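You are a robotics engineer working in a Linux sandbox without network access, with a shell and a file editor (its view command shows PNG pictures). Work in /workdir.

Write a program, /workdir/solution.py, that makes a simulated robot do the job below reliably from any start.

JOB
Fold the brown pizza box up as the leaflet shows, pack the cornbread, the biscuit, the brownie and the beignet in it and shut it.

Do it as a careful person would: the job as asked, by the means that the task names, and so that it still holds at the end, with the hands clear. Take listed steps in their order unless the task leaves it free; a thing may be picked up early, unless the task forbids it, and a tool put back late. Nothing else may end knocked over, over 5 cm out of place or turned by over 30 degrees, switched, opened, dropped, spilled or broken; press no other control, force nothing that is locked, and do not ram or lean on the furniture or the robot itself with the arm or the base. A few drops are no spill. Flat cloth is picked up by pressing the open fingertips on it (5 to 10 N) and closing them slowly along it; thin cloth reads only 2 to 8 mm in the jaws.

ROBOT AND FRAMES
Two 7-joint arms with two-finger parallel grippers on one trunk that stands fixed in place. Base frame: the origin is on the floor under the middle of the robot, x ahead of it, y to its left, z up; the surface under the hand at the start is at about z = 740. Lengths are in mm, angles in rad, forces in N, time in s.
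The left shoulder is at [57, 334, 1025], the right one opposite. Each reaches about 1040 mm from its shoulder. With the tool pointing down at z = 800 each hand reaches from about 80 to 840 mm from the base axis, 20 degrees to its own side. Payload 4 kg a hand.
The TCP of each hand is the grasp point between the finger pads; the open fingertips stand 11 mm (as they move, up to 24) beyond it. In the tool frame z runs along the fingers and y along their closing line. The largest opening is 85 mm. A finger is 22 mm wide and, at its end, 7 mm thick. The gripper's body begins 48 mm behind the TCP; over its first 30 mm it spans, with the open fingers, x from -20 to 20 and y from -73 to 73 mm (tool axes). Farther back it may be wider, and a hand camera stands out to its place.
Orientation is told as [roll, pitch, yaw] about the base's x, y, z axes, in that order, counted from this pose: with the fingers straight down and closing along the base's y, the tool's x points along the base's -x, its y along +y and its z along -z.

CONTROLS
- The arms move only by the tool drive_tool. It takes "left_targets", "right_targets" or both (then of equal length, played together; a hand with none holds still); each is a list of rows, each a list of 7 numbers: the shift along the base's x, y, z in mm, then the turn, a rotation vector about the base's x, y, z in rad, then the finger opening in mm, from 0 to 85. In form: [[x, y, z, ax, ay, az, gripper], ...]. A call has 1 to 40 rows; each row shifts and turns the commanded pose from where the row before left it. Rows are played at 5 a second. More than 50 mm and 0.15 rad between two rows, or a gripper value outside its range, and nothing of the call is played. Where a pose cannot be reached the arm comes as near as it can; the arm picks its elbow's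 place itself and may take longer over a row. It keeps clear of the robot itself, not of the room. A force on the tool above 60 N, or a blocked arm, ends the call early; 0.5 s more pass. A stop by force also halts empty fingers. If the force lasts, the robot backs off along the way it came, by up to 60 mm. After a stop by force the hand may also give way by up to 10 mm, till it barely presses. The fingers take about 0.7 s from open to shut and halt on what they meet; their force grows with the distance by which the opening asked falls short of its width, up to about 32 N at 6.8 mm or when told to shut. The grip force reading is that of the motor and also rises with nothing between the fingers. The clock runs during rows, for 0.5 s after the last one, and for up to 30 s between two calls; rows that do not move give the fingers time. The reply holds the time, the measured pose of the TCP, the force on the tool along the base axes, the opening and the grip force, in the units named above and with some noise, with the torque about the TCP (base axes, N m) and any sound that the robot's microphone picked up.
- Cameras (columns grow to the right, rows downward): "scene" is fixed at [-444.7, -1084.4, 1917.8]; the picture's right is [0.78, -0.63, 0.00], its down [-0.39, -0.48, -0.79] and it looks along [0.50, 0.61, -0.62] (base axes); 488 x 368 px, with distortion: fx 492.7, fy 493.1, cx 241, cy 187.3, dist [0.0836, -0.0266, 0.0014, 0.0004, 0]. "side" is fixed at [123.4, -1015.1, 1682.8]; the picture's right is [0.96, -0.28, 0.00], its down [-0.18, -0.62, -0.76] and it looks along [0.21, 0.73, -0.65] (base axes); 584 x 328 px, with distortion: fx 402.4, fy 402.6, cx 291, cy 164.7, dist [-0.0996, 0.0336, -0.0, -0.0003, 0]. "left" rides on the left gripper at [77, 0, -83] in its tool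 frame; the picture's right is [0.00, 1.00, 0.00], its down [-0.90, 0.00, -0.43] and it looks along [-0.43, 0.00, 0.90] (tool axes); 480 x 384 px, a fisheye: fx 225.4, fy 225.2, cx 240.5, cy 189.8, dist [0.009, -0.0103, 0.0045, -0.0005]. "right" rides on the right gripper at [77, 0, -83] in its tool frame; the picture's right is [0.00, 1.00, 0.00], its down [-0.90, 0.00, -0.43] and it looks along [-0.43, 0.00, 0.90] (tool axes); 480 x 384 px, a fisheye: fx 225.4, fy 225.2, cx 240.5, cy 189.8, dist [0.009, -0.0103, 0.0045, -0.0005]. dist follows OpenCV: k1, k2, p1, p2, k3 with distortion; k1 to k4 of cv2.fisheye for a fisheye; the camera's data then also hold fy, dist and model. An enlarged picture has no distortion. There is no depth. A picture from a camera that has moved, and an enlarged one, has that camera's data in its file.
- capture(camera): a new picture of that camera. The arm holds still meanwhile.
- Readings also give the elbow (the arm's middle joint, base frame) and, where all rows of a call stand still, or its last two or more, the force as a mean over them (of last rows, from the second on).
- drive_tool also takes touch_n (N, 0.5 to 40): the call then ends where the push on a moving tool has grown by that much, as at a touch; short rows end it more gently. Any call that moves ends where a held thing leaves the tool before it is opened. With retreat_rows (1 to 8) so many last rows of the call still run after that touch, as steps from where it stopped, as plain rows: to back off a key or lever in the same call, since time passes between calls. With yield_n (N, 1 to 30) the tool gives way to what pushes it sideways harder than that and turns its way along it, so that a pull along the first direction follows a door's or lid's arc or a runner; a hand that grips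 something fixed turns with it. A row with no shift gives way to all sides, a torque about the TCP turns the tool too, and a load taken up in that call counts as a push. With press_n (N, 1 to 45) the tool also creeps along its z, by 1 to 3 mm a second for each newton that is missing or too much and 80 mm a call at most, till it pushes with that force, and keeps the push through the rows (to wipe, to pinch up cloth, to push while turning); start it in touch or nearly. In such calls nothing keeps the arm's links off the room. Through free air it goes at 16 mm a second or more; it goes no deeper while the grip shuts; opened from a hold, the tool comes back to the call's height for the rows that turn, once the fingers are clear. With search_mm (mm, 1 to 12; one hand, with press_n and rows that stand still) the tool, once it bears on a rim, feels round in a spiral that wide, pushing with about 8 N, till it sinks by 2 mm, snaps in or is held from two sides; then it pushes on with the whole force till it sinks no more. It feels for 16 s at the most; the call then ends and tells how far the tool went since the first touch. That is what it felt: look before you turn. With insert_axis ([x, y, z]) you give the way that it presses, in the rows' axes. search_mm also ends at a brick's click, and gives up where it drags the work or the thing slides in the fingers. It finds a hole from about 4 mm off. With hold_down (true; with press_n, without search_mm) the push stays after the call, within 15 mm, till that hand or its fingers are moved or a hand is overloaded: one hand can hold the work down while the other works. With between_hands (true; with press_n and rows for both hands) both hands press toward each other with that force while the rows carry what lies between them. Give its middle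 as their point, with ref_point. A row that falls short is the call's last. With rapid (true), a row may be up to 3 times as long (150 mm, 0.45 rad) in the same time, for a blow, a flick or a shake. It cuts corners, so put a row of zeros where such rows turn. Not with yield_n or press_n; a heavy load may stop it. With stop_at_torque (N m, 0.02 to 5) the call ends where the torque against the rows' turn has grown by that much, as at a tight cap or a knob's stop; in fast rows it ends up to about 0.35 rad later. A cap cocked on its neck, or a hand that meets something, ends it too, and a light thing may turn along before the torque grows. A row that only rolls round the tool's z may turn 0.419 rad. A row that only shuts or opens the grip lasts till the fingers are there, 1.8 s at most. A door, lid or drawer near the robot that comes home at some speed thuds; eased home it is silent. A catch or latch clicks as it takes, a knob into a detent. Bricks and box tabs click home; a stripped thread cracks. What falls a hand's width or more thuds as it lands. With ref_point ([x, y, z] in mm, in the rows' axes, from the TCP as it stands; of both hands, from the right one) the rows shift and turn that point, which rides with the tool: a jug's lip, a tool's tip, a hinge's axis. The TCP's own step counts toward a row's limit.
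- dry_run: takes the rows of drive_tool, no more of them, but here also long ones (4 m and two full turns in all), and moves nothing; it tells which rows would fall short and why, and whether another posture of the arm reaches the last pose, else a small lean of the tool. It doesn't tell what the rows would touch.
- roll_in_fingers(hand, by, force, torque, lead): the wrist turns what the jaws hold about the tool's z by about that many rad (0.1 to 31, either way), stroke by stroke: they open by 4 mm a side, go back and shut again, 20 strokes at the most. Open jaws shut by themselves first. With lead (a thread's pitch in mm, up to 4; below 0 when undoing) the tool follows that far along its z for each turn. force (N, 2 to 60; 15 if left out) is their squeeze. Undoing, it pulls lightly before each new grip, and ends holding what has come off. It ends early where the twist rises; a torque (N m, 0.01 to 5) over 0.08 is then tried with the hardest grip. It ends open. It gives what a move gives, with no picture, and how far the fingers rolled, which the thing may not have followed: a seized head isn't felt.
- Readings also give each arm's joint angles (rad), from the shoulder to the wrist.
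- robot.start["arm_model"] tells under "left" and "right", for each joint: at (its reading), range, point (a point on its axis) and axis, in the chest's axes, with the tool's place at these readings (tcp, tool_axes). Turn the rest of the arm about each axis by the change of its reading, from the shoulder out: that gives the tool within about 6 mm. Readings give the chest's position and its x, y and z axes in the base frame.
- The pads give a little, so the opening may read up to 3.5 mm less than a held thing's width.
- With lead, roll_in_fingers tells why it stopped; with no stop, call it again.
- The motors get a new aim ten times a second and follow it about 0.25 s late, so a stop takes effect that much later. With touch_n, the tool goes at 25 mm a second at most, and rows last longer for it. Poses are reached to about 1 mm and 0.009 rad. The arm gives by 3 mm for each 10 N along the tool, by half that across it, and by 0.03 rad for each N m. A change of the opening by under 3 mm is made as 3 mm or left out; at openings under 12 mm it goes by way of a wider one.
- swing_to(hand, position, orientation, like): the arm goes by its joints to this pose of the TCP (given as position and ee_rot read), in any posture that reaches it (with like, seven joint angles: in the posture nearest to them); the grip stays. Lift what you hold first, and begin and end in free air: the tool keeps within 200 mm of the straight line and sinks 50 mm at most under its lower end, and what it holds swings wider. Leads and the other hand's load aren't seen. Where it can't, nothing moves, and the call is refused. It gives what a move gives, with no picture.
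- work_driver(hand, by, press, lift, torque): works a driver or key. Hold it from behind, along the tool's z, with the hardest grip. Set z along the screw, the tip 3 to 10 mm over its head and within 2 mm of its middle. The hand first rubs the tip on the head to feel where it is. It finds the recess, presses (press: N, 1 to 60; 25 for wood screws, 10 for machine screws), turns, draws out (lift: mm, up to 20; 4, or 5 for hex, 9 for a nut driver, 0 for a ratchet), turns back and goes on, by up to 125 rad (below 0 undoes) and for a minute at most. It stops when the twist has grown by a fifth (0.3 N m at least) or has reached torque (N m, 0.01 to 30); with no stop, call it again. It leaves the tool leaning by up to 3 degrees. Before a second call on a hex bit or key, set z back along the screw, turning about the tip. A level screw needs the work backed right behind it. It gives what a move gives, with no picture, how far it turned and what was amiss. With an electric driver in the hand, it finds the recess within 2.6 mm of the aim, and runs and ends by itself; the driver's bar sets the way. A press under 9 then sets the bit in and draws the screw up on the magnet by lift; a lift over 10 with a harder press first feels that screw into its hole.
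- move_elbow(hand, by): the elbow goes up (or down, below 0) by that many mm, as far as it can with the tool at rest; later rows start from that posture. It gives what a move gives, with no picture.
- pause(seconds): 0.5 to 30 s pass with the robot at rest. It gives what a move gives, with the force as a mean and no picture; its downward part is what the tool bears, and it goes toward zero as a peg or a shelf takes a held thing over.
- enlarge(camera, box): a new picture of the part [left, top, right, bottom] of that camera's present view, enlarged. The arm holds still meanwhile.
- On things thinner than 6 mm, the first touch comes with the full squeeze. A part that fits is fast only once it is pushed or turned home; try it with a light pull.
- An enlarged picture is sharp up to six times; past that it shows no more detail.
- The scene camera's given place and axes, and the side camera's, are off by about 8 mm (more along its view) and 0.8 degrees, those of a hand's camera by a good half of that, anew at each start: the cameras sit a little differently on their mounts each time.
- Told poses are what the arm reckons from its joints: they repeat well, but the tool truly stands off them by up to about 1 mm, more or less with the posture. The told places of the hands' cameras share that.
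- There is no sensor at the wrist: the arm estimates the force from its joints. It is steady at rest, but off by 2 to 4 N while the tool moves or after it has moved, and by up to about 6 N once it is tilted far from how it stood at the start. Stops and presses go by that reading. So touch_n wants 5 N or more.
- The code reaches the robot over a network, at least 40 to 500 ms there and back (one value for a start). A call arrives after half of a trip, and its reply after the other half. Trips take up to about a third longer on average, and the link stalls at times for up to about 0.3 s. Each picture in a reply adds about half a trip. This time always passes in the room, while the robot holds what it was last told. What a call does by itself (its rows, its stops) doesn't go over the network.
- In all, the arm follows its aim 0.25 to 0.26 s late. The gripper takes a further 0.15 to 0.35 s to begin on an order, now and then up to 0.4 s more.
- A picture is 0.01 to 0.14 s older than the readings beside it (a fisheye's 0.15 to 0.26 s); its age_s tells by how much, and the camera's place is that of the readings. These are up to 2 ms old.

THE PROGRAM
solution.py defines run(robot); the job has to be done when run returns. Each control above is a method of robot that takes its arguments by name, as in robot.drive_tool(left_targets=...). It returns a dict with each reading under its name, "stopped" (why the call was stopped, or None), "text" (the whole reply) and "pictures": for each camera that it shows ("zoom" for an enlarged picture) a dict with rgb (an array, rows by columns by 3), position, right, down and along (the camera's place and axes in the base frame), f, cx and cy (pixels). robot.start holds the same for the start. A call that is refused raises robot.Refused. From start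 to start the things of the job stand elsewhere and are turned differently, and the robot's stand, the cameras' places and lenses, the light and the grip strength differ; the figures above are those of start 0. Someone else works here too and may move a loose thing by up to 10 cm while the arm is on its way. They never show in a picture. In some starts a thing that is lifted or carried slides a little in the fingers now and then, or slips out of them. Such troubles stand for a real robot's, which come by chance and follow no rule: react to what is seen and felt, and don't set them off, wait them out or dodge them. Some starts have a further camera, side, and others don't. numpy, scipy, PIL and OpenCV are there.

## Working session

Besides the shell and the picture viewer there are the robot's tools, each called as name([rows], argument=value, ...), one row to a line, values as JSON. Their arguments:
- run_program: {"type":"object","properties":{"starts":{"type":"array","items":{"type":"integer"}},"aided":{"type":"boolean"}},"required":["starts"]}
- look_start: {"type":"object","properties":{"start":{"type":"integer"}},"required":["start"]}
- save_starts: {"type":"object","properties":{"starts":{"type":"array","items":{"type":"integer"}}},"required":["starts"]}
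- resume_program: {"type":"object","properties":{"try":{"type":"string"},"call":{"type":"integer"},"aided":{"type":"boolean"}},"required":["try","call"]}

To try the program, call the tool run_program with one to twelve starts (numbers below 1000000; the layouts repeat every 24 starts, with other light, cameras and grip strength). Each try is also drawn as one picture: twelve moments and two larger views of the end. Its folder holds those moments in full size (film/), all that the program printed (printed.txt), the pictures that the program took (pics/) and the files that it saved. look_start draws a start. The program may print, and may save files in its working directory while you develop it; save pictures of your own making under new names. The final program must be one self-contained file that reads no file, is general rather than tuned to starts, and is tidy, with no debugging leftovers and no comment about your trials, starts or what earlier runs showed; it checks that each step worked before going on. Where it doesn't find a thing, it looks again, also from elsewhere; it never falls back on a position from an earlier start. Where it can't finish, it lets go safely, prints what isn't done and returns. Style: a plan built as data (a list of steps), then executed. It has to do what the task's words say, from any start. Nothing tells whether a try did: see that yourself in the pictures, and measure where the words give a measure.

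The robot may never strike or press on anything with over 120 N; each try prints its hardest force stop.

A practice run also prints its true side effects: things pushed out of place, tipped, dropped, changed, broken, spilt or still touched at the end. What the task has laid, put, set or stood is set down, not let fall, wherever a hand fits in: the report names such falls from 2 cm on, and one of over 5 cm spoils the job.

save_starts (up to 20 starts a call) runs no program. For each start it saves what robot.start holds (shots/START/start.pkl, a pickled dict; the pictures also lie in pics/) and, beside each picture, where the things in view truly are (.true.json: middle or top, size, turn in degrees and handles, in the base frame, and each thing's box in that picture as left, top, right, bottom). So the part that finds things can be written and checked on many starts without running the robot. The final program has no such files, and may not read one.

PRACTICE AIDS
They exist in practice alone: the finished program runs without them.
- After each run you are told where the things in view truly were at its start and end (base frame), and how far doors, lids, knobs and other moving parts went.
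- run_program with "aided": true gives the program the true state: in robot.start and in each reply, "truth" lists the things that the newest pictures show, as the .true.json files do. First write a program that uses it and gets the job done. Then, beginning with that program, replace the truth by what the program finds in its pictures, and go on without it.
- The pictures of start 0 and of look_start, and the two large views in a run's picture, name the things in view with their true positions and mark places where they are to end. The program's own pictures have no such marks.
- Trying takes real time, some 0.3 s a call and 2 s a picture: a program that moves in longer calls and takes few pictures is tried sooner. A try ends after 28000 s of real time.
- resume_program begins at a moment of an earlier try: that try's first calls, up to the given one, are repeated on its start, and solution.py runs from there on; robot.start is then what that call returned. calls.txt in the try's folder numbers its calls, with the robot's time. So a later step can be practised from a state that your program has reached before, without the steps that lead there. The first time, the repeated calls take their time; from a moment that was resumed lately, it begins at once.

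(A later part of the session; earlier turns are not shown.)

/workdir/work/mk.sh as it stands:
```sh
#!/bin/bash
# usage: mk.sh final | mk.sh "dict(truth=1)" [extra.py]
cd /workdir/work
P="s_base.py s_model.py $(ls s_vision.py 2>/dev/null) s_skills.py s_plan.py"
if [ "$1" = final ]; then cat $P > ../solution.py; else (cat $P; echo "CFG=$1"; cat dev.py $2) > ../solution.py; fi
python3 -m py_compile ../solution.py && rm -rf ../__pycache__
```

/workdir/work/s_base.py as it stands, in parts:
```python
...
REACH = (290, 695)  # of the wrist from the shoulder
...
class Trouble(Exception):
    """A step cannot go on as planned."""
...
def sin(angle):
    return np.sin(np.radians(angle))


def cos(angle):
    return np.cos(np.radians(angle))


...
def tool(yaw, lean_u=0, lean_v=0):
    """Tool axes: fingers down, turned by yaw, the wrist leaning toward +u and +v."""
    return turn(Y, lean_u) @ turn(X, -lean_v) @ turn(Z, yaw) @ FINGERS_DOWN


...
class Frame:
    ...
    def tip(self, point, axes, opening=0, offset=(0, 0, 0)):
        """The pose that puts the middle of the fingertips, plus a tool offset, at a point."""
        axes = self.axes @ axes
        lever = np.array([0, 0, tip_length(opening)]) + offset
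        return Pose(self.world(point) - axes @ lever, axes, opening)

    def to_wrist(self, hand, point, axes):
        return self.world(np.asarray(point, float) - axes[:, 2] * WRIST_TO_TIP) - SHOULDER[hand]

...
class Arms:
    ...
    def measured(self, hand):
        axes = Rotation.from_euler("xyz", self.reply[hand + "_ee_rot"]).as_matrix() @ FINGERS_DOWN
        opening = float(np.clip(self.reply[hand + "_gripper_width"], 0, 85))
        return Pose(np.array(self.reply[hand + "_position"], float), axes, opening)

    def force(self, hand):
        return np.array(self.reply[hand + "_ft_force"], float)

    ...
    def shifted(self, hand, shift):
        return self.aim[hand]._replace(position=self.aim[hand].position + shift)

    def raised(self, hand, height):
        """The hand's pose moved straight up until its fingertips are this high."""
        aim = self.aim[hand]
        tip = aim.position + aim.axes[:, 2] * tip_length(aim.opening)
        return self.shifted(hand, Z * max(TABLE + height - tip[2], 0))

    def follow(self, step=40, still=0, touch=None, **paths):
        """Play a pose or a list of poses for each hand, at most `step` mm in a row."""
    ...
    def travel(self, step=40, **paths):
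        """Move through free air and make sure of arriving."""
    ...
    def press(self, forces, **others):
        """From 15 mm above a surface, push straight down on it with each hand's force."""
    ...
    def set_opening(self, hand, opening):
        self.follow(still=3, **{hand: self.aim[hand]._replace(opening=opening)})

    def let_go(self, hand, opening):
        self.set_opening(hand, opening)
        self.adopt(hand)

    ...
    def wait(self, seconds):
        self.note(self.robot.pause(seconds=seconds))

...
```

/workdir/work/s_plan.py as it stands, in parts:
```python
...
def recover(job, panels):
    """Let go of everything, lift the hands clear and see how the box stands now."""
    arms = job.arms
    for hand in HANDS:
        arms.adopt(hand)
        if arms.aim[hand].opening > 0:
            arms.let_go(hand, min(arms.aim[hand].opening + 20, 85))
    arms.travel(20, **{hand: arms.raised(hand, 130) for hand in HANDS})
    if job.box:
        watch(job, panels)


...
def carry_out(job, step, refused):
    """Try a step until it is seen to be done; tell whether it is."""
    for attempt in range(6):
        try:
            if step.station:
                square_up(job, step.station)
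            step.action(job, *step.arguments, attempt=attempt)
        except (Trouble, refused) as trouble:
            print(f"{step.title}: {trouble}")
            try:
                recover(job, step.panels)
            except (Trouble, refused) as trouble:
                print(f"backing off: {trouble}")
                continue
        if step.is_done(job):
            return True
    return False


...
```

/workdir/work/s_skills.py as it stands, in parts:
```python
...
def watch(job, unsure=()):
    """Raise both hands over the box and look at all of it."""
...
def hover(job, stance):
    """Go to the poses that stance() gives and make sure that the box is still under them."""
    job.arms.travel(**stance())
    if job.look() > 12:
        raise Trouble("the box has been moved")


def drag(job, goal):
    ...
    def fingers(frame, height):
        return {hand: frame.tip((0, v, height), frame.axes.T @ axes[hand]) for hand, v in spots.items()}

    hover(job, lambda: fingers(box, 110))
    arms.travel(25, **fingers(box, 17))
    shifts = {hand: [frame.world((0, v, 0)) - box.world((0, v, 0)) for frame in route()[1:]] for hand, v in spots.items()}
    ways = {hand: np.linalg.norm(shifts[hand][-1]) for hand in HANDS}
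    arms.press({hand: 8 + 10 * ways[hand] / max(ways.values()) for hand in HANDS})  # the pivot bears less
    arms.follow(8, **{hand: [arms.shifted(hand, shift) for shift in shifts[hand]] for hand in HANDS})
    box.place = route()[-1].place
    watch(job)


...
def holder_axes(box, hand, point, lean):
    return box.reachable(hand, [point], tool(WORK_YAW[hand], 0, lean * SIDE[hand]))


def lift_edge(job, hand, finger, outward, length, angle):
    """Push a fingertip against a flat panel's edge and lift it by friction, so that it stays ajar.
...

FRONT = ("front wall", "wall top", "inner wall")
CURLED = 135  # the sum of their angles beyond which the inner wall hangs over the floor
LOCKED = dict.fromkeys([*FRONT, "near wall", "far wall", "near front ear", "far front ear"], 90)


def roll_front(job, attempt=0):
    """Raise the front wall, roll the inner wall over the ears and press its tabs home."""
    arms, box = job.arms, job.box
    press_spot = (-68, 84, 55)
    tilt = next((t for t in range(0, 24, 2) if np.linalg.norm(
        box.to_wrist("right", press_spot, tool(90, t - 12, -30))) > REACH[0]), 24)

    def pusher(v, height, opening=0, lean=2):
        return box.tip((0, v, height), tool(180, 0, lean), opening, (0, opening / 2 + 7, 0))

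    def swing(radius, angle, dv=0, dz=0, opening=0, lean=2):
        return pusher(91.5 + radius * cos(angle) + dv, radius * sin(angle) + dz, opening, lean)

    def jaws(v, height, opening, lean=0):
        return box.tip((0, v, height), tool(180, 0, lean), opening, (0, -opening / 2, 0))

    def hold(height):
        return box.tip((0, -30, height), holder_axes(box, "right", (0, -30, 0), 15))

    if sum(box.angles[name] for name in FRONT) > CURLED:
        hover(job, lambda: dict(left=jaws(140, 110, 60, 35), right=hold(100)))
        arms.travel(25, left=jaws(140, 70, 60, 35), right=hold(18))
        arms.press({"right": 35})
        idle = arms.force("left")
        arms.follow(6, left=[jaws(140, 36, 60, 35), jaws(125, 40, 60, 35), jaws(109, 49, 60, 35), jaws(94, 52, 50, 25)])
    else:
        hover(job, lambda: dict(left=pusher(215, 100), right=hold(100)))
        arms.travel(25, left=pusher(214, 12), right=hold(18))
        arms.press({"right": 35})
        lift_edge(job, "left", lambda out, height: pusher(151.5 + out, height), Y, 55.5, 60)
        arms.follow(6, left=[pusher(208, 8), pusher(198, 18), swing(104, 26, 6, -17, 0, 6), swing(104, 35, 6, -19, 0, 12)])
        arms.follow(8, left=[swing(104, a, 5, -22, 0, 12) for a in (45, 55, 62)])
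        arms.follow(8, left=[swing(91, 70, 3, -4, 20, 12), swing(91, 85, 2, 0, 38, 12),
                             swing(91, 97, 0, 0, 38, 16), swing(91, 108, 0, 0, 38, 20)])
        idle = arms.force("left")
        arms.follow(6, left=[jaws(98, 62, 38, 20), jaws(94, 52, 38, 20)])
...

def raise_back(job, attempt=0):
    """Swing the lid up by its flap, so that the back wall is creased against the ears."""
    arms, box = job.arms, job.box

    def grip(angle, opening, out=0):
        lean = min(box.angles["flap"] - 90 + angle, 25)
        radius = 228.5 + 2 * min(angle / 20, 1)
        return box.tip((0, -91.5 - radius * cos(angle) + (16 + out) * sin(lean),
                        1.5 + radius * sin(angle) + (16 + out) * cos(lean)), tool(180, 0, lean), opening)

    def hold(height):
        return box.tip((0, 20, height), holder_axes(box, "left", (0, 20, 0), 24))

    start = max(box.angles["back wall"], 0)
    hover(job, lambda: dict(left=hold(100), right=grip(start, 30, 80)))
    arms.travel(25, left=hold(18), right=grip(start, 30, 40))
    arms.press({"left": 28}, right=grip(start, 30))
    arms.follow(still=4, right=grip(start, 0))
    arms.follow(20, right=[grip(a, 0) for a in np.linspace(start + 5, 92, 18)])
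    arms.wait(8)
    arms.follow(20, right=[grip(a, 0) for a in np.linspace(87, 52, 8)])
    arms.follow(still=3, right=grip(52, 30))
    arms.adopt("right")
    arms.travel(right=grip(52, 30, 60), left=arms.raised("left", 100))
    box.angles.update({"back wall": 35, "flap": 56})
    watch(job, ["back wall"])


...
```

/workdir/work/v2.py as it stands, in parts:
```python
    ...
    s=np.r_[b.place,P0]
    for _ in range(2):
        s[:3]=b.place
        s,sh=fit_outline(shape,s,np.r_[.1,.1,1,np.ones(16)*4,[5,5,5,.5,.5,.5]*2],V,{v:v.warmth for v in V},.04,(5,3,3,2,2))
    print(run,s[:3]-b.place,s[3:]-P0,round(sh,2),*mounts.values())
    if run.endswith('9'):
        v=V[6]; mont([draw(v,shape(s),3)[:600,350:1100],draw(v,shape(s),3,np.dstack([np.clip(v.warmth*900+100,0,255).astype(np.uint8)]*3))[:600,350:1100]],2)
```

```bash
cd /workdir/work; python3 - <<'EOF'
s=open('s_skills.py').read()
i=s.index('FRONT = ("front wall"'); j=s.index("def raise_back")
s=s[:i]+'''FRONT = ("front wall", "wall top", "inner wall")
LOCKED = dict.fromkeys([*FRONT, "near wall", "far wall", "near front ear", "far front ear"], 90)


def astride(box, v, height, opening, lean=0):
    """The left hand with a finger on each side of the front wall, the outer fingertip at this place."""
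    return box.tip((0, v, height), tool(180, 0, lean), opening, (0, -opening / 2, 0))


def sweep_front(job):
    """Lift the flat inner wall by its edge and sweep it up and over, until the front wall stands."""
    arms, box = job.arms, job.box

    def pusher(v, height, opening=0, lean=2):
        return box.tip((0, v, height), tool(180, 0, lean), opening, (0, opening / 2 + 7, 0))

    def swing(radius, angle, dv=0, dz=0, opening=0, lean=2):
        return pusher(91.5 + radius * cos(angle) + dv, radius * sin(angle) + dz, opening, lean)

    hold_floor(job, pusher(215, 100), pusher(214, 12))
    lift_edge(job, "left", lambda out, height: pusher(151.5 + out, height), Y, 55.5, 60)
    arms.follow(6, left=[pusher(208, 8), pusher(198, 18), swing(104, 26, 6, -17, 0, 6), swing(104, 35, 6, -19, 0, 12)])
    arms.follow(8, left=[swing(104, a, 5, -22, 0, 12) for a in (45, 55, 62)])
    arms.follow(8, left=[swing(91, 70, 3, -4, 20, 12), swing(91, 85, 2, 0, 38, 12),
                         swing(91, 97, 0, 0, 38, 16), swing(91, 108, 0, 0, 38, 20)])
    idle = arms.force("left")
    arms.follow(6, left=[astride(box, 98, 62, 38, 20), astride(box, 94, 52, 38, 20), astride(box, 94, 42, 38, 20)])
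    return idle


def catch_front(job):
    """Stand a front wall that has sprung back up again, with the inner finger above its curl."""
    box = job.box
    hold_floor(job, astride(box, 165, 110, 75, 55), astride(box, 165, 28, 75, 55))
    job.arms.follow(6, left=[astride(box, 94 + 43 * cos(a), 46 * sin(a), 75, 55) for a in (45, 60, 75, 90)]
                    + [astride(box, 94, 52, 50, 25), astride(box, 94, 42, 38, 20)])


def hold_floor(job, high, low):
    """Pin the floor with the right hand while the left comes down by way of two poses."""
    def hold(height):
        return job.box.tip((0, -30, height), holder_axes(job.box, "right", (0, -30, 0), 15))

    hover(job, lambda: dict(left=high, right=hold(100)))
    job.arms.travel(25, left=low, right=hold(18))
    job.arms.press({"right": 35})


def roll_front(job, attempt=0):
    """Raise the front wall, roll the inner wall over the ears and press its tabs home."""
    arms, box = job.arms, job.box
    press_spot = (-68, 84, 55)
    tilt = next((t for t in range(0, 24, 2) if np.linalg.norm(
        box.to_wrist("right", press_spot, tool(90, t - 12, -30))) > REACH[0]), 24)

    def presser(height):
        return box.tip((*press_spot[:2], height), tool(90, tilt - 12, -30), 0, (6, 0, 0))

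    if box.angles["front wall"] > 30:
        catch_front(job)
    else:
        sweep_front(job)
    for height, opening, lean in ((32, 38, 12), (26, 36, 6), (22, 30, 0), (19, 22, 0), (17, 14, 0)):
        arms.follow(6, 1, left=astride(box, 94, height, opening, lean))
        if height == 26 and not attempt and arms.force("left")[2] < 8:
            arms.let_go("left", 80)
            raise Trouble("the wall has slipped off the finger")
    arms.set_opening("left", 5)
    arms.follow(2, left=box.tip((0, 88, 8), tool(180, tilt), 5))
    arms.travel(right=arms.raised("right", 70))
    arms.follow(right=presser(88))
    arms.travel(15, right=presser(76))
    arms.press({"right": 40})
    arms.wait(8)
    if arms.clicks < 2:
        arms.follow(1, left=arms.shifted("left", -7 * Z), right=arms.shifted("right", -4 * Z))
        arms.wait(8)
    arms.travel(right=[presser(88), box.tip((0, -30, 130), holder_axes(box, "right", (0, -30, 0), 15))])
    arms.let_go("left", 45 if arms.clicks >= 2 else 80)
    box.angles.update(LOCKED)
    watch(job, FRONT)
    job.locked = arms.clicks >= 2 and all(abs(box.angles[name] - 90) < 20 for name in FRONT)
    if job.locked:
        box.angles.update(LOCKED)


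'''+s[j:]
s=s.replace('''    idle = arms.force("left")
    arms.follow(6, left=[astride(box, 98, 62, 38, 20), astride(box, 94, 52, 38, 20), astride(box, 94, 42, 38, 20)])
    return idle
''','''    arms.follow(6, left=[astride(box, 98, 62, 38, 20), astride(box, 94, 52, 38, 20), astride(box, 94, 42, 38, 20)])
''')
open('s_skills.py','w').write(s)
EOF
cd ../runs; for d in 051_* 037_*; do echo -n "$d "; awk '/^===== 5/,/^===== 6/' $d/log.txt | grep -E "roll_front:[0-9]+ l" | sed -n '3p;6,7p' | sed 's/.* F\[\([^]]*\)\] w.*/\1/' | tr '\n' ' '; echo; done; grep -n "LOOK.*FR=\|PRINT\|=====" 035_start60/log.txt | sed -n '6,12p' | cut -c1-160
```

```text
051_start74 2,2,1 -1,5,16 -3,10,27 
051_start75 0,2,-1 -6,9,27 -9,10,36 
051_start76 -1,4,2 -1,4,18 -5,9,29 
051_start77 -1,1,-0 -1,2,18 -4,6,28 
051_start78 1,2,1 -4,3,22 -5,7,29 
051_start79 -0,5,-1 -2,7,18 -4,7,27 
051_start80 -0,1,-1 -4,8,28 -8,14,38 
051_start81 1,4,0 -4,6,22 -6,7,28 
051_start82 2,3,1 -2,3,18 -5,4,25 
051_start83 -2,2,0 -2,4,16 -4,3,22 
051_start84 1,1,1 -2,0,16 -4,2,21 
051_start85 -1,5,1 -7,8,20 -8,8,27 
037_start65 -2,4,0 -5,5,21 -7,6,25 
037_start66 -0,4,-3 -2,2,14 -4,4,23 
037_start67 1,4,1 -1,4,17 -4,5,24 
037_start68 1,3,-1 0,3,16 -3,5,23 
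037_start69 -1,2,0 -1,1,-1 0,0,-2 
037_start70 -2,2,-1 -5,2,14 -5,4,18 
037_start71 1,4,-1 -1,4,17 -2,5,26 
037_start73 -3,-1,-4 -1,-0,-2 -2,1,-2 
127:===== 5 roll the front wall and lock it t257.1 real 499
142:PRINT roll the front wall and lock it: stopped in row 2 (left hand): the held thing left the tool; the commanded pose is now the measured one
148:LOOK 20 [ 481.2 -240.7    0.4] err [1.6 0.6 0.1] FR=-73 WT=-0 IW=-0 lE[288,121,1310] j1 0.8 j7 -2.4 rE[216,-368,1414] j1 -0.2 j7 -1.3 
150:LOOK 21 [ 481.2 -240.7    0.4] err [1.5 0.6 0. ] FR=-73 WT=-0 IW=-0 lE[295,80,1268] j1 0.8 j7 -2.5 rE[225,-386,1408] j1 -0.3 j7 -1.2 
```

```bash
cd /workdir/work; python3 - <<'EOF'
s=open('s_skills.py').read()
def rep(a,b,n=1):
    global s
    assert s.count(a)==n,(a,s.count(a)); s=s.replace(a,b)
rep('''            arms.let_go("left", 80)
            raise Trouble("the wall has''','''            raise Trouble("the wall has''')
open('s_skills.py','w').write(s)
s=open('s_plan.py').read()
rep('''        if arms.aim[hand].opening > 0:
            arms.let_go(hand, min(arms.aim[hand].opening + 20, 85))
''','''        if arms.measured(hand).opening > 1.5:
            arms.let_go(hand, 80 if panels == FRONT else min(arms.aim[hand].opening + 20, 85))
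''')
open('s_plan.py','w').write(s)
EOF
./mk.sh "dict()"; python3 smoke.py | tail -3; LOOK=17 python3 res.py 051_start75 5 6 "fine=1"
```

```text
The box is folded, packed and shut.
344 calls
resume 051_start75 call 177 t 395.0
```

resume_program(try="051_start75", call=177, aided=true)

```text
start 75: the program ran to its end; ended at 503 s after 56 calls; force stops 0; side effects: none; picture: runs/055_start75/film.png
truly, at the start (base frame, mm): brown pizza box middle [474.0, -191.0, 741.0], turned 176.0 degrees; cornbread middle [322.0, 203.0, 764.0], turned -86.0 degrees; brown pizza box inside top [474.0, -193.0, 743.0], turned 176.0 degrees; biscuit middle [323.0, 118.0, 765.0], turned -90.0 degrees; brownie middle [407.0, 204.0, 762.0], turned -93.0 degrees; beignet middle [408.0, 119.0, 764.0], turned -83.0 degrees; box leaflet middle [584.0, 280.0, 873.0], turned -92.0 degrees; brown pizza box front wall middle [483.0, -72.0, 741.0], turned to -0.0 degrees (shut 90.0, open 0.0); brown pizza box wall top middle [485.0, -42.0, 741.0], turned to -0.0 degrees (shut 90.0, open 0.0); brown pizza box right front ear middle [369.0, -66.0, 741.0], turned to -0.0 degrees (shut 90.0, open 0.0); brown pizza box inner wall middle [487.0, -11.0, 741.0], turned to -0.0 degrees (shut 90.0, open 0.0); blue serving board middle [365.0, 161.0, 745.0], turned -90.0 degrees; brown pizza box right side middle [360.0, -183.0, 741.0], turned to -0.0 degrees (shut 90.0, open 0.0); brown pizza box left front ear middle [596.0, -83.0, 741.0], turned to -0.0 degrees (shut 90.0, open 0.0); brown pizza box left side middle [588.0, -200.0, 741.0], turned to -0.0 degrees (shut 90.0, open 0.0); brown pizza box back wall middle [465.0, -310.0, 741.0], turned to -0.0 degrees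 (shut 90.0, open 0.0)
truly, at the end (base frame, mm): brown pizza box middle [437.0, -176.0, 742.0], turned 179.0 degrees; cornbread middle [322.0, 203.0, 764.0], turned -86.0 degrees; brown pizza box inside top [437.0, -178.0, 743.0], turned 179.0 degrees; biscuit middle [323.0, 118.0, 765.0], turned -90.0 degrees; brownie middle [407.0, 204.0, 762.0], turned -93.0 degrees; beignet middle [408.0, 119.0, 764.0], turned -83.0 degrees; brown pizza box wall top middle [438.0, -88.0, 796.0], turned to 93.0 degrees (shut 90.0, open 0.0); brown pizza box inner wall middle [438.0, -92.0, 769.0], turned to 86.2 degrees (shut 90.0, open 0.0); brown pizza box front wall middle [438.0, -85.0, 769.0], turned to 89.5 degrees (shut 90.0, open 0.0); brown pizza box left front ear middle [495.0, -89.0, 769.0], turned to 89.6 degrees (shut 90.0, open 0.0); brown pizza box right side middle [350.0, -176.0, 769.0], turned to 89.8 degrees (shut 90.0, open 0.0); brown pizza box left side middle [523.0, -177.0, 769.0], turned to 89.8 degrees (shut 90.0, open 0.0); brown pizza box lid middle [434.0, -410.0, 741.0], turned to 0.0 degrees (shut 90.0, open 0.0); brown pizza box right back ear middle [378.0, -269.0, 769.0], turned to 80.8 degrees (shut 90.0, open 0.0); brown pizza box left back ear middle [493.0, -270.0, 769.0], turned to 79.9 degrees (shut 90.0, open 0.0); brown pizza box back wall middle [435.0, -296.0, 742.0], turned to -0.0 degrees (shut 90.0, open 0.0)
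truly, parts that move: brown pizza box front wall turns from 90 (shut) to 0 (open) degrees: -0 at the start, -0 to 90.5 on the way, 89.5 at the end; brown pizza box wall top turns from 90 (shut) to 0 (open) degrees: -0 at the start, -0 to 94.5 on the way, 93 at the end; brown pizza box right front ear turns from 90 (shut) to 0 (open) degrees: -0 at the start, -0 to 90 on the way, 89.6 at the end; brown pizza box inner wall turns from 90 (shut) to 0 (open) degrees: -0 at the start, -0 to 120.4 on the way, 86.2 at the end; brown pizza box right side turns from 90 (shut) to 0 (open) degrees: -0 at the start, -0 to 89.8 on the way, 89.8 at the end; brown pizza box left front ear turns from 90 (shut) to 0 (open) degrees: -0 at the start, -0 to 90 on the way, 89.6 at the end; brown pizza box left side turns from 90 (shut) to 0 (open) degrees: -0 at the start, -0 to 89.8 on the way, 89.8 at the end; brown pizza box back wall turns from 90 (shut) to 0 (open) degrees: -0 at the start, -1.3 to 0.2 on the way, -0 at the end
roll the front wall and lock it: the wall has slipped off the finger
The box is folded, packed and shut.
```

```bash
cd /workdir/runs; grep -v '^      ' 055_start75/log.txt | grep -E "catch_front|roll_front|PRINT|let_go|recover|LOOK.*FR=|->" | sed 's/roll_front://; s/ lE.*//; s/[fn]fe[0-9]* *//g; s/[FN]W[0-9]* *//g' | cut -c1-150; cd ../work; python3 - <<'EOF'
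s=open('s_skills.py').read()
def rep(a,b,n=1):
    global s
    assert s.count(a)==n,(a,s.count(a)); s=s.replace(a,b)
rep('''    if box.angles["front wall"] > 30:
        catch_front(job)''','''    is_creased = box.angles["front wall"] > 30
    if is_creased:
        catch_front(job)''')
rep("height == 26 and not attempt and","height == 26 and not is_creased and")
open('s_skills.py','w').write(s)
EOF
python3 res.py 051_start74 6 7 "fine=1"
```

```text
 t408 cat catch_front:900 l[-0,104,63] F[0,2,-4] w76/0 | 
 t409 cat catch_front:900 l[0,95,70] F[-1,2,-2] w76/0 | FR58 IW70 
 t411 cat catch_front:900 l[-0,84,75] F[-1,1,-2] w76/1 | FR72 IW68 WT39 
 t412 cat catch_front:900 l[0,74,77] F[1,4,-1] w76/1 | FR86 
 t413 cat catch_front:900 l[-1,73,62] F[-2,4,-2] w50/1 | FR87
 t415 cat catch_front:900 l[1,77,49] F[0,4,-0] w38/1 | FR86 box(435,-171,741,0,0)
 t417  929 l[0,76,36] F[-2,0,2] w38/1 | FR88 IW84 WT42
 t418  929 l[0,76,32] F[-0,1,5] w36/2 e[0,-0,4] | IW94 WT41
PRINT roll the front wall and lock it: the wall has slipped off the finger
 t421 set let_go:212 l[1,77,41] F[-0,1,-1] w80/0 | FR62 IW71 WT39 
 t423 tra recover:1257 l[0,78,127] F[0,0,-2] w80/0 e[-0,0,-3] r[-0,-30,117] F[0,-2,-1] w0/29 e[-1,-1,-13] | FR52 box(434,-175,741,0,0) 
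 t424 tra recover:1257 l[1,77,130] F[-1,0,-2] w80/0 r[1,-29,130] F[1,-1,-1] w0/29 | 
LOOK 2 [ 434.5 -174.7   -0.5] err [ 0.2 -0.  -0.1] FR=51 WT=30 IW=75
 t442 cat catch_front:900 l[0,103,63] F[-1,2,-4] w75/0 | 
 t444 cat catch_front:900 l[0,94,71] F[-1,3,-4] w75/0 | FR60 
 t445 cat catch_front:900 l[-0,84,76] F[-1,2,-4] w75/1 | FR73 IW68 WT38 
 t446 cat catch_front:900 l[-0,73,77] F[-1,3,-3] w75/1 | FR87 
 t448 cat catch_front:900 l[-1,71,63] F[-1,1,-5] w51/1 | FR88
 t449 cat catch_front:900 l[0,77,50] F[1,3,-1] w39/1 | FR86
 t451  929 l[-1,75,37] F[1,-1,-0] w39/1 | FR88 IW84 WT42
 t452  929 l[0,75,32] F[-1,2,6] w36/2 e[0,-1,4] | IW94 WT40
 t454  929 l[1,78,27] F[0,2,7] w31/4 e[1,-1,5] | FR89 IW104 WT41 box(435,-175,741,0,0) 
 t455  929 l[1,81,25] F[0,-1,6] w24/13 e[1,-2,6] | IW110 WT45
 t457  929 l[1,88,19] F[-1,1,3] w9/16 | FR90 IW120 WT59
 t459 set 932 l[0,88,17] F[1,2,0] w9/28 | WT60
 t461  933 l[-0,88,17] F[-2,5,11] w9/28 e[-0,-0,9] | IW119
 t463 tra 934 r[-1,-30,69] F[-1,-2,-1] w0/29 | box(435,-176,741,0,0)
 t464  935 r[-68,88,92] F[-1,-5,-1] w0/29 | BW-1 WT61 box(435,-176,743,0,1)
 t466 tra 936 r[-68,88,81] F[-4,-4,5] w0/29 | box(435,-176,742,0,1)
 t468 pre 937 r[-68,90,64] F[-1,-1,1] w0/28 | BW0 box(435,-176,742,0,0)
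 t469 pre 937 r[-68,90,62] F[-6,-6,32] w0/29 e[-0,1,10] | BW-1 IW118 WT62 box(435,-176,743,0,1)
 t470 pre 937 r[-68,90,62] F[-6,-6,40] w0/29 e[0,2,14] | IW115 WT65
 t479  938 l[1,87,15] F[0,3,6] w10/29 r[-67,90,61] F[-5,-6,37] w0/28 | IW102 WT79 box(435,-176,743,-1,1)
 t482  940 l[2,87,14] F[-3,6,18] w10/29 e[1,-1,13] r[-67,90,60] F[-6,-7,45] w0/29 e[1,2,16] | IW97 WT84 !heard: click, click
 t490  941 l[2,87,13] F[-2,6,17] w10/24 r[-67,90,59] F[-6,-8,43] w0/29 | IW86 WT94
 t493 tra 942 r[-0,-29,128] F[-1,-1,-1] w0/29 | BW0 box(436,-176,742,-1,0)
 t496 set let_go:212 l[3,86,16] F[1,1,-2] w46/0 e[2,-2,12] | WT93 box(437,-176,742,-1,0)
LOOK 4 [ 437.  -176.6   -0.9] err [ 0.2 -0.2 -0.4] FR=88 WT=90 IW=90
  -> True {'FR': 90, 'WT': 90, 'IW': 90, '': 90, 'nbe': 83, '': 90, '': 90, 'fbe': 83, '': 90}
PRINT The box is folded, packed and shut.
resume 051_start74 call 190 t 391.3
```

resume_program(try="051_start74", call=190, aided=true)

```text
start 74: the program ran to its end; ended at 503 s after 85 calls; force stops 0; side effects: none; picture: runs/056_start74/film.png
truly, at the start (base frame, mm): brown pizza box middle [432.0, -233.0, 741.0], turned 174.0 degrees; cornbread middle [380.0, 136.0, 764.0], turned 111.0 degrees; brown pizza box inside top [432.0, -235.0, 743.0], turned 174.0 degrees; biscuit middle [356.0, 218.0, 765.0], turned 107.0 degrees; brownie middle [298.0, 112.0, 762.0], turned 104.0 degrees; beignet middle [274.0, 194.0, 764.0], turned 114.0 degrees; box leaflet middle [539.0, 235.0, 873.0], turned -90.0 degrees; brown pizza box left side middle [546.0, -244.0, 741.0], turned to -0.0 degrees (shut 90.0, open 0.0); brown pizza box left front ear middle [557.0, -127.0, 741.0], turned to -0.0 degrees (shut 90.0, open 0.0); brown pizza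 box front wall middle [444.0, -115.0, 741.0], turned to -0.0 degrees (shut 90.0, open 0.0); brown pizza box wall top middle [447.0, -84.0, 741.0], turned to -0.0 degrees (shut 90.0, open 0.0); brown pizza box inner wall middle [450.0, -54.0, 741.0], turned to -0.0 degrees (shut 90.0, open 0.0); brown pizza box left back ear middle [534.0, -361.0, 741.0], turned to 0.0 degrees (shut 90.0, open 0.0); brown pizza box back wall middle [421.0, -352.0, 741.0], turned to -0.0 degrees (shut 90.0, open 0.0); brown pizza box right side middle [319.0, -222.0, 741.0], turned to -0.0 degrees (shut 90.0, open 0.0); blue serving board middle [327.0, 165.0, 745.0], turned 107.0 degrees
truly, at the end (base frame, mm): brown pizza box middle [426.0, -102.0, 742.0], turned -180.0 degrees; cornbread middle [380.0, 136.0, 764.0], turned 111.0 degrees; brown pizza box inside top [426.0, -103.0, 743.0], turned -180.0 degrees; biscuit middle [356.0, 218.0, 765.0], turned 107.0 degrees; brownie middle [298.0, 112.0, 762.0], turned 104.0 degrees; beignet middle [274.0, 194.0, 764.0], turned 114.0 degrees; brown pizza box wall top middle [425.0, -13.0, 796.0], turned to 92.7 degrees (shut 90.0, open 0.0); brown pizza box inner wall middle [425.0, -17.0, 769.0], turned to 86.5 degrees (shut 90.0, open 0.0); brown pizza box front wall middle [425.0, -10.0, 769.0], turned to 89.5 degrees (shut 90.0, open 0.0); brown pizza box right front ear middle [368.0, -13.0, 769.0], turned to 89.6 degrees (shut 90.0, open 0.0); brown pizza box left front ear middle [483.0, -13.0, 769.0], turned to 89.6 degrees (shut 90.0, open 0.0); brown pizza box right side middle [339.0, -102.0, 769.0], turned to 89.6 degrees (shut 90.0, open 0.0); brown pizza box right lid wing middle [343.0, -338.0, 763.0], turned to 89.1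 degrees (shut 90.0, open 0.0); brown pizza box left side middle [512.0, -101.0, 769.0], turned to 89.6 degrees (shut 90.0, open 0.0); brown pizza box lid middle [426.0, -335.0, 741.0], turned to 0.0 degrees (shut 90.0, open 0.0); brown pizza box right back ear middle [368.0, -194.0, 769.0], turned to 81.1 degrees (shut 90.0, open 0.0)
truly, parts that move: brown pizza box left side turns from 90 (shut) to 0 (open) degrees: -0 at the start, -0 to 143.8 on the way, 89.6 at the end; brown pizza box left front ear turns from 90 (shut) to 0 (open) degrees: -0 at the start, -20.9 to 136.4 on the way, 89.6 at the end; brown pizza box front wall turns from 90 (shut) to 0 (open) degrees: -0 at the start, -0.1 to 91 on the way, 89.5 at the end; brown pizza box wall top turns from 90 (shut) to 0 (open) degrees: -0 at the start, -0 to 94.2 on the way, 92.7 at the end; brown pizza box inner wall turns from 90 (shut) to 0 (open) degrees: -0 at the start, -0 to 123.2 on the way, 86.5 at the end; brown pizza box left back ear turns from 90 (shut) to 0 (open) degrees: 0 at the start, -20.9 to 136.8 on the way, 80.3 at the end; brown pizza box back wall turns from 90 (shut) to 0 (open) degrees: -0 at the start, -0.8 to 0.2 on the way, -0 at the end; brown pizza box right side turns from 90 (shut) to 0 (open) degrees: -0 at the start, -0 to 143.6 on the way, 89.6 at the end
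The box is folded, packed and shut.
```

```bash
cd /workdir/runs; d=$(ls -d 056_*); head -24 $d/log.txt | cut -c1-200
```

```text
===== 6 fold the near wing t391.3 real 0
 t393 tra hover:702 l[-0,30,110] F[-0,-2,-0] w0/28 r[0,-270,110] F[0,1,0] w0/28 | FR90 FW90 IW86 NW90 WT93 beig(274,194,764,0) bisc(356,218,765,0) box(388,-213,741,0,0) brow(298,112,762,0) corn(380,13
LOOK 1 [ 386.7 -212.5   -0.3] err [-0.9  0.2 -0. ] lE[242,91,1320] j1 0.9 j7 -2.6 rE[206,-397,1414] j1 -0.4 j7 -0.9 
 t396 tra drag:729 l[1,30,17] F[0,-1,1] w0/28 r[-0,-270,17] F[1,-1,-0] w0/27 | 
 t398 pre drag:732 l[1,30,3] F[-0,-1,7] w0/25 e[-0,-0,3] r[-0,-270,3] F[-1,1,8] w0/25 e[0,-0,3] | 
 t399 pre drag:732 l[1,30,2] F[-1,1,15] w0/25 e[1,-1,9] r[-0,-270,3] F[-1,-0,14] w0/25 e[0,-0,6] | 
 t400 pre drag:732 l[1,30,2] F[-2,0,18] w0/25 e[1,-2,11] r[-0,-270,3] F[-1,-0,16] w0/24 e[1,-1,7] | 
 t401 dra drag:733 l[6,44,3] F[-1,-6,14] w0/25 e[-0,-7,12] r[7,-255,3] F[-1,-7,16] w0/25 e[1,-5,7] | box(392,-201,741,0,0)
      lE[267,68,1281] j1 0.9 j7 -2.5 rE[287,-427,1366] j1 -0.4 j7 -0.8 [ 0.9  0.9 -0.1  1.4 -0.   0.8 -2.5] [-0.4  0.6  0.1  2.1 -0.3  0.4 -0.8] Fo [-1.5 -7.1 16.5]
 t403 dra drag:733 l[13,64,3] F[-2,-8,14] w0/25 e[1,-7,12] r[14,-235,3] F[-2,-8,18] w0/24 e[1,-5,7] | box(398,-187,741,0,0)
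      lE[276,82,1287] j1 0.9 j7 -2.5 rE[291,-414,1366] j1 -0.3 j7 -0.9 [ 0.9  0.9 -0.1  1.4  0.   0.7 -2.5] [-0.3  0.6  0.1  2.1 -0.3  0.4 -0.9] Fo [-1.9 -7.5 17.6]
 t404 dra drag:733 l[19,85,2] F[-4,-6,17] w0/25 e[0,-7,12] r[21,-214,3] F[-1,-6,17] w0/25 e[2,-5,7] | box(403,-172,741,0,0)
      lE[281,94,1294] j1 0.8 j7 -2.5 rE[296,-400,1366] j1 -0.3 j7 -0.9 [ 0.8  0.9 -0.1  1.5  0.   0.7 -2.5] [-0.3  0.6  0.1  2.1 -0.3  0.4 -0.9] Fo [-1.5 -6.4 16.7]
 t405 dra drag:733 l[26,105,3] F[-1,-6,16] w0/25 e[1,-7,12] r[28,-193,3] F[-1,-7,17] w0/25 e[1,-5,7] | box(408,-157,741,0,0)
      lE[286,106,1300] j1 0.8 j7 -2.4 rE[300,-383,1366] j1 -0.2 j7 -1.0 [ 0.8  0.9 -0.1  1.5  0.   0.7 -2.4] [-0.2  0.6  0.1  2.1 -0.3  0.4 -1. ] Fo [-1.3 -7.  16.9]
 t407 dra drag:733 l[33,125,3] F[-1,-7,17] w0/25 e[1,-8,12] r[34,-174,3] F[-1,-7,17] w0/25 e[1,-5,7] | box(413,-143,741,0,0)
      lE[291,117,1305] j1 0.8 j7 -2.4 rE[304,-369,1366] j1 -0.1 j7 -1.0 [ 0.8  0.8 -0.1  1.6  0.   0.7 -2.4] [-0.1  0.6  0.1  2.1 -0.3  0.4 -1. ] Fo [-1.  -7.3 17. ]
 t408 dra drag:733 l[39,145,3] F[-1,-6,17] w0/25 e[1,-7,12] r[41,-153,3] F[-1,-7,19] w0/25 e[2,-5,7] | box(418,-127,741,1,0)
      lE[296,129,1310] j1 0.7 j7 -2.4 rE[307,-354,1365] j1 -0.1 j7 -1.1 [ 0.7  0.8 -0.1  1.6  0.   0.6 -2.4] [-0.1  0.6  0.1  2.1 -0.4  0.4 -1.1] Fo [-1.4 -6.6 19.1]
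 t410 tra watch:690 l[-1,31,130] F[1,0,0] w0/28 r[-1,-269,129] F[1,0,-1] w0/28 | box(418,-123,741,0,0)
 t412 tra watch:693 l[0,45,174] F[-1,-1,0] w0/28 r[0,-199,175] F[0,0,-1] w0/28 | fbe80 nbe81
LOOK 2 [ 416.2 -123.     0.5] err [-1.4  0.4  0.3] lE[236,189,1380] j1 0.7 j7 -2.4 rE[170,-314,1431] j1 0.2 j7 -1.5 
 t414 tra watch:693 l[-0,45,175] F[-0,-0,-1] w0/28 r[-0,-200,175] F[2,0,0] w0/28 | 
LOOK 3 [ 416.4 -122.8    0.5] err [-1.3  0.5  0.2] lE[234,169,1372] j1 0.8 j7 -2.4 rE[164,-323,1432] j1 0.1 j7 -1.4 
```

```bash
cd /workdir/work; python3 - <<'EOF'
s=open('s_skills.py').read()
def rep(a,b,n=1):
    global s
    assert s.count(a)==n,(a,s.count(a)); s=s.replace(a,b)
rep('''    if arms.clicks < 2:
        arms.follow(1, left=arms.shifted("left", -7 * Z), right=arms.shifted("right", -4 * Z))
        arms.wait(8)
''','''    for _ in range(2):
        if arms.clicks < 2:
            arms.follow(1, left=arms.shifted("left", -7 * Z), right=arms.shifted("right", -3 * Z))
            arms.wait(8)
''')
rep("    arms.follow(8, **{hand: [arms.shifted(hand, shift)","    arms.follow(8, touch=25, **{hand: [arms.shifted(hand, shift)")
open('s_skills.py','w').write(s)
s=open('s_plan.py').read()
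rep('''    """Try a step until it is seen to be done; tell whether it is."""
    for attempt in range(6):''','''    """Try a step until it is seen to be done; tell whether it is."""
    mishaps = (Trouble, refused, ValueError, cv2.error)  # the last two from pictures that show too little
    for attempt in range(8):''')
rep("except (Trouble, refused) as trouble:","except mishaps as trouble:",2)
open('s_plan.py','w').write(s)
EOF
./mk.sh "dict()"; python3 smoke.py | tail -3
```

```text
The box is folded, packed and shut.
344 calls
```

run_program(starts=[86,87,88,89,90,91,92,93,94,95,96,97], aided=true)

```text
start 86: the program ran to its end; ended at 816 s after 473 calls; force stops 0; side effects: none; picture: runs/057_start86/film.png
truly, at the start (base frame, mm): brown pizza box middle [450.0, -93.0, 741.0], turned -154.0 degrees; cornbread middle [399.0, 171.0, 764.0], turned 90.0 degrees; brown pizza box inside top [451.0, -94.0, 743.0], turned -154.0 degrees; biscuit middle [405.0, 256.0, 765.0], turned 86.0 degrees; brownie middle [314.0, 177.0, 762.0], turned 83.0 degrees; beignet middle [320.0, 262.0, 764.0], turned 93.0 degrees; box leaflet middle [580.0, 333.0, 873.0], turned -94.0 degrees; brown pizza box back wall middle [503.0, -200.0, 741.0], turned to -0.0 degrees (shut 90.0, open 0.0); brown pizza box left back ear middle [604.0, -148.0, 741.0], turned to 0.0 degrees (shut 90.0, open 0.0); brown pizza box left side middle [553.0, -42.0, 741.0], turned to 0.0 degrees (shut 90.0, open 0.0); brown pizza box lid middle [553.0, -302.0, 741.0], turned to 0.0 degrees (shut 90.0, open 0.0); brown pizza box right back ear middle [400.0, -248.0, 741.0], turned to 0.0 degrees (shut 90.0, open 0.0); brown pizza box left lid wing middle [647.0,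 -260.0, 741.0], turned to 0.0 degrees (shut 90.0, open 0.0); brown pizza box right side middle [348.0, -143.0, 741.0], turned to -0.0 degrees (shut 90.0, open 0.0); brown pizza box right lid wing middle [461.0, -351.0, 741.0], turned to 0.0 degrees (shut 90.0, open 0.0); brown pizza box front wall middle [398.0, 14.0, 741.0], turned to -0.0 degrees (shut 90.0, open 0.0)
truly, at the end (base frame, mm): brown pizza box middle [423.0, -60.0, 741.0], turned 179.0 degrees; cornbread middle [459.0, -98.0, 757.0], turned 89.0 degrees; brown pizza box inside top [423.0, -62.0, 743.0], turned 179.0 degrees; biscuit middle [387.0, -98.0, 758.0], turned 112.0 degrees; brownie middle [459.0, -22.0, 755.0], turned 90.0 degrees; beignet middle [388.0, -24.0, 757.0], turned 179.0 degrees; brown pizza box lid middle [423.0, -67.0, 794.0], turned to 93.4 degrees (shut 90.0, open 0.0); brown pizza box wall top middle [424.0, 28.0, 797.0], turned to 84.4 degrees (shut 90.0, open 0.0); brown pizza box inner wall middle [424.0, 25.0, 770.0], turned to 94.8 degrees (shut 90.0, open 0.0); brown pizza box lid flap middle [424.0, 20.0, 768.0], turned to 86.6 degrees (shut 90.0, open 0.0); brown pizza box front wall middle [424.0, 32.0, 769.0], turned to 89.5 degrees (shut 90.0, open 0.0); brown pizza box left lid wing middle [506.0, -65.0, 772.0], turned to 88.1 degrees (shut 90.0, open 0.0); brown pizza box right lid wing middle [341.0, -63.0, 772.0], turned to 90.1 degrees (shut 90.0, open 0.0); brown pizza box left side middle [510.0, -61.0, 769.0], turned to 89.5 degrees (shut 90.0, open 0.0); brown pizza box left front ear middle [481.0, 28.0, 769.0], turned to 89.6 degrees (shut 90.0, open 0.0); brown pizza box right side middle [336.0, -59.0, 769.0], turned to 89.5 degrees (shut 90.0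, open 0.0)
truly, parts that move: brown pizza box back wall turns from 90 (shut) to 0 (open) degrees: -0 at the start, -0.8 to 90.4 on the way, 88.4 at the end; brown pizza box left back ear turns from 90 (shut) to 0 (open) degrees: 0 at the start, -13.3 to 136.6 on the way, 89.5 at the end; brown pizza box left side turns from 90 (shut) to 0 (open) degrees: 0 at the start, 0 to 141.1 on the way, 89.5 at the end; brown pizza box lid turns from 90 (shut) to 0 (open) degrees: 0 at the start, -0.1 to 93.4 on the way, 93.4 at the end; brown pizza box right back ear turns from 90 (shut) to 0 (open) degrees: 0 at the start, -20 to 137.5 on the way, 89.5 at the end; brown pizza box left lid wing turns from 90 (shut) to 0 (open) degrees: 0 at the start, 0 to 148.8 on the way, 88.1 at the end; brown pizza box right side turns from 90 (shut) to 0 (open) degrees: -0 at the start, -0 to 143.5 on the way, 89.5 at the end; brown pizza box right lid wing turns from 90 (shut) to 0 (open) degrees: 0 at the start, 0 to 152.2 on the way, 90.1 at the end
fold the near wing: stopped in row 8 (left hand): the force on the tool changed by as much as was asked; the commanded pose now lies on the row's line, as far along as the tool got
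fold the near wing: stopped in row 11 (left hand): the force on the tool changed by as much as was asked; the commanded pose now lies on the row's line, as far along as the tool got
fold the near wing: stopped in row 5 (left hand): the force on the tool changed by as much as was asked; the commanded pose now lies on the row's line, as far along as the tool got
pack the biscuit: the fingers do not feel the biscuit
The box is folded, packed and shut.

start 87: the program ran to its end; ended at 895 s after 484 calls; force stops 0; side effects: none; picture: runs/057_start87/film.png
truly, at the start (base frame, mm): brown pizza box middle [353.0, -334.0, 741.0], turned -175.0 degrees; cornbread middle [350.0, 34.0, 764.0], turned 79.0 degrees; brown pizza box inside top [354.0, -336.0, 743.0], turned -175.0 degrees; biscuit middle [373.0, 116.0, 765.0], turned 75.0 degrees; brownie middle [268.0, 57.0, 762.0], turned 72.0 degrees; beignet middle [291.0, 139.0, 764.0], turned 82.0 degrees; box leaflet middle [539.0, 135.0, 873.0], turned -90.0 degrees; brown pizza box left front ear middle [457.0, -208.0, 741.0], turned to -0.0 degrees (shut 90.0, open 0.0); brown pizza box left side middle [467.0, -325.0, 741.0], turned to -0.0 degrees (shut 90.0, open 0.0); brown pizza box front wall middle [343.0, -216.0, 741.0], turned to -0.0 degrees (shut 90.0, open 0.0); brown pizza box wall top middle [341.0, -185.0, 741.0], turned to -0.0 degrees (shut 90.0, open 0.0); brown pizza box inner wall middle [338.0, -154.0, 741.0], turned to -0.0 degrees (shut 90.0, open 0.0); brown pizza box left back ear middle [477.0, -442.0, 741.0], turned to 0.0 degrees (shut 90.0, open 0.0); blue serving board middle [321.0, 86.0, 745.0], turned 75.0 degrees; brown pizza box back wall middle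 [363.0, -453.0, 741.0], turned to -0.0 degrees (shut 90.0, open 0.0); brown pizza box right front ear middle [230.0, -227.0, 741.0], turned to -0.0 degrees (shut 90.0, open 0.0)
truly, at the end (base frame, mm): brown pizza box middle [372.0, -192.0, 741.0], turned 179.0 degrees; cornbread middle [406.0, -230.0, 757.0], turned 89.0 degrees; brown pizza box inside top [372.0, -193.0, 743.0], turned 179.0 degrees; biscuit middle [334.0, -227.0, 758.0], turned 101.0 degrees; brownie middle [407.0, -152.0, 755.0], turned 89.0 degrees; beignet middle [336.0, -155.0, 757.0], turned 88.0 degrees; brown pizza box lid middle [372.0, -199.0, 794.0], turned to 93.6 degrees (shut 90.0, open 0.0); brown pizza box wall top middle [374.0, -103.0, 797.0], turned to 88.0 degrees (shut 90.0, open 0.0); brown pizza box lid flap middle [373.0, -111.0, 769.0], turned to 86.2 degrees (shut 90.0, open 0.0); brown pizza box inner wall middle [373.0, -107.0, 770.0], turned to 91.2 degrees (shut 90.0, open 0.0); brown pizza box front wall middle [374.0, -100.0, 769.0], turned to 89.5 degrees (shut 90.0, open 0.0); brown pizza box right lid wing middle [289.0, -194.0, 773.0], turned to 88.5 degrees (shut 90.0, open 0.0); brown pizza box left lid wing middle [454.0, -197.0, 773.0], turned to 88.2 degrees (shut 90.0, open 0.0); brown pizza box right side middle [285.0, -190.0, 769.0], turned to 89.5 degrees (shut 90.0, open 0.0); brown pizza box right front ear middle [316.0, -102.0, 769.0], turned to 89.6 degrees (shut 90.0, open 0.0); brown pizza box left side middle [459.0, -193.0, 769.0], turned to 89.5 degrees (shut 90.0, open 0.0)
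truly, parts that move: brown pizza box left front ear turns from 90 (shut) to 0 (open) degrees: -0 at the start, -21.9 to 135.8 on the way, 89.6 at the end; brown pizza box left side turns from 90 (shut) to 0 (open) degrees: -0 at the start, -0 to 144.2 on the way, 89.5 at the end; brown pizza box front wall turns from 90 (shut) to 0 (open) degrees: -0 at the start, -0.1 to 90.6 on the way, 89.5 at the end; brown pizza box wall top turns from 90 (shut) to 0 (open) degrees: -0 at the start, -0.1 to 94.5 on the way, 88 at the end; brown pizza box inner wall turns from 90 (shut) to 0 (open) degrees: -0 at the start, -0 to 121.7 on the way, 91.2 at the end; brown pizza box left back ear turns from 90 (shut) to 0 (open) degrees: 0 at the start, -21.9 to 138.7 on the way, 89.5 at the end; brown pizza box back wall turns from 90 (shut) to 0 (open) degrees: -0 at the start, -0.9 to 90.4 on the way, 87.8 at the end; brown pizza box right front ear turns from 90 (shut) to 0 (open) degrees: -0 at the start, -14.9 to 138 on the way, 89.6 at the end
fold the near wing: stopped in row 8 (left hand): the force on the tool changed by as much as was asked; the commanded pose now lies on the row's line, as far along as the tool got
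fold the near wing: stopped in row 7 (right hand): the force on the tool changed by as much as was asked; the commanded pose now lies on the row's line, as far along as the tool got
fold the near wing: stopped in row 12 (left hand): the force on the tool changed by as much as was asked; the commanded pose now lies on the row's line, as far along as the tool got
The box is folded, packed and shut.

start 88: the program ran to its end; ended at 1030 s after 663 calls; force stops 0; side effects: none; picture: runs/057_start88/film.png
truly, at the start (base frame, mm): brown pizza box middle [403.0, -256.0, 741.0], turned 174.0 degrees; cornbread middle [378.0, 295.0, 764.0], turned -175.0 degrees; brown pizza box inside top [403.0, -257.0, 743.0], turned 174.0 degrees; biscuit middle [293.0, 294.0, 765.0], turned -179.0 degrees; brownie middle [379.0, 210.0, 762.0], turned 178.0 degrees; beignet middle [294.0, 209.0, 764.0], turned -172.0 degrees; box leaflet middle [539.0, 235.0, 873.0], turned -90.0 degrees; brown pizza box inner wall middle [423.0, -76.0, 741.0], turned to -0.0 degrees (shut 90.0, open 0.0); brown pizza box wall top middle [420.0, -106.0, 741.0], turned to -0.0 degrees (shut 90.0, open 0.0); brown pizza box front wall middle [417.0, -137.0, 741.0], turned to -0.0 degrees (shut 90.0, open 0.0); brown pizza box left front ear middle [530.0, -152.0, 741.0], turned to -0.0 degrees (shut 90.0, open 0.0); blue serving board middle [336.0, 252.0, 745.0], turned -179.0 degrees; brown pizza box right front ear middle [303.0, -126.0, 741.0], turned to -0.0 degrees (shut 90.0, open 0.0); brown pizza box left side middle [516.0, -268.0, 741.0], turned to -0.0 degrees (shut 90.0, open 0.0); brown pizza box right side middle [290.0, -243.0, 741.0], turned to -0.0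 degrees (shut 90.0, open 0.0); brown pizza box back wall middle [390.0, -374.0, 741.0], turned to -0.0 degrees (shut 90.0, open 0.0)
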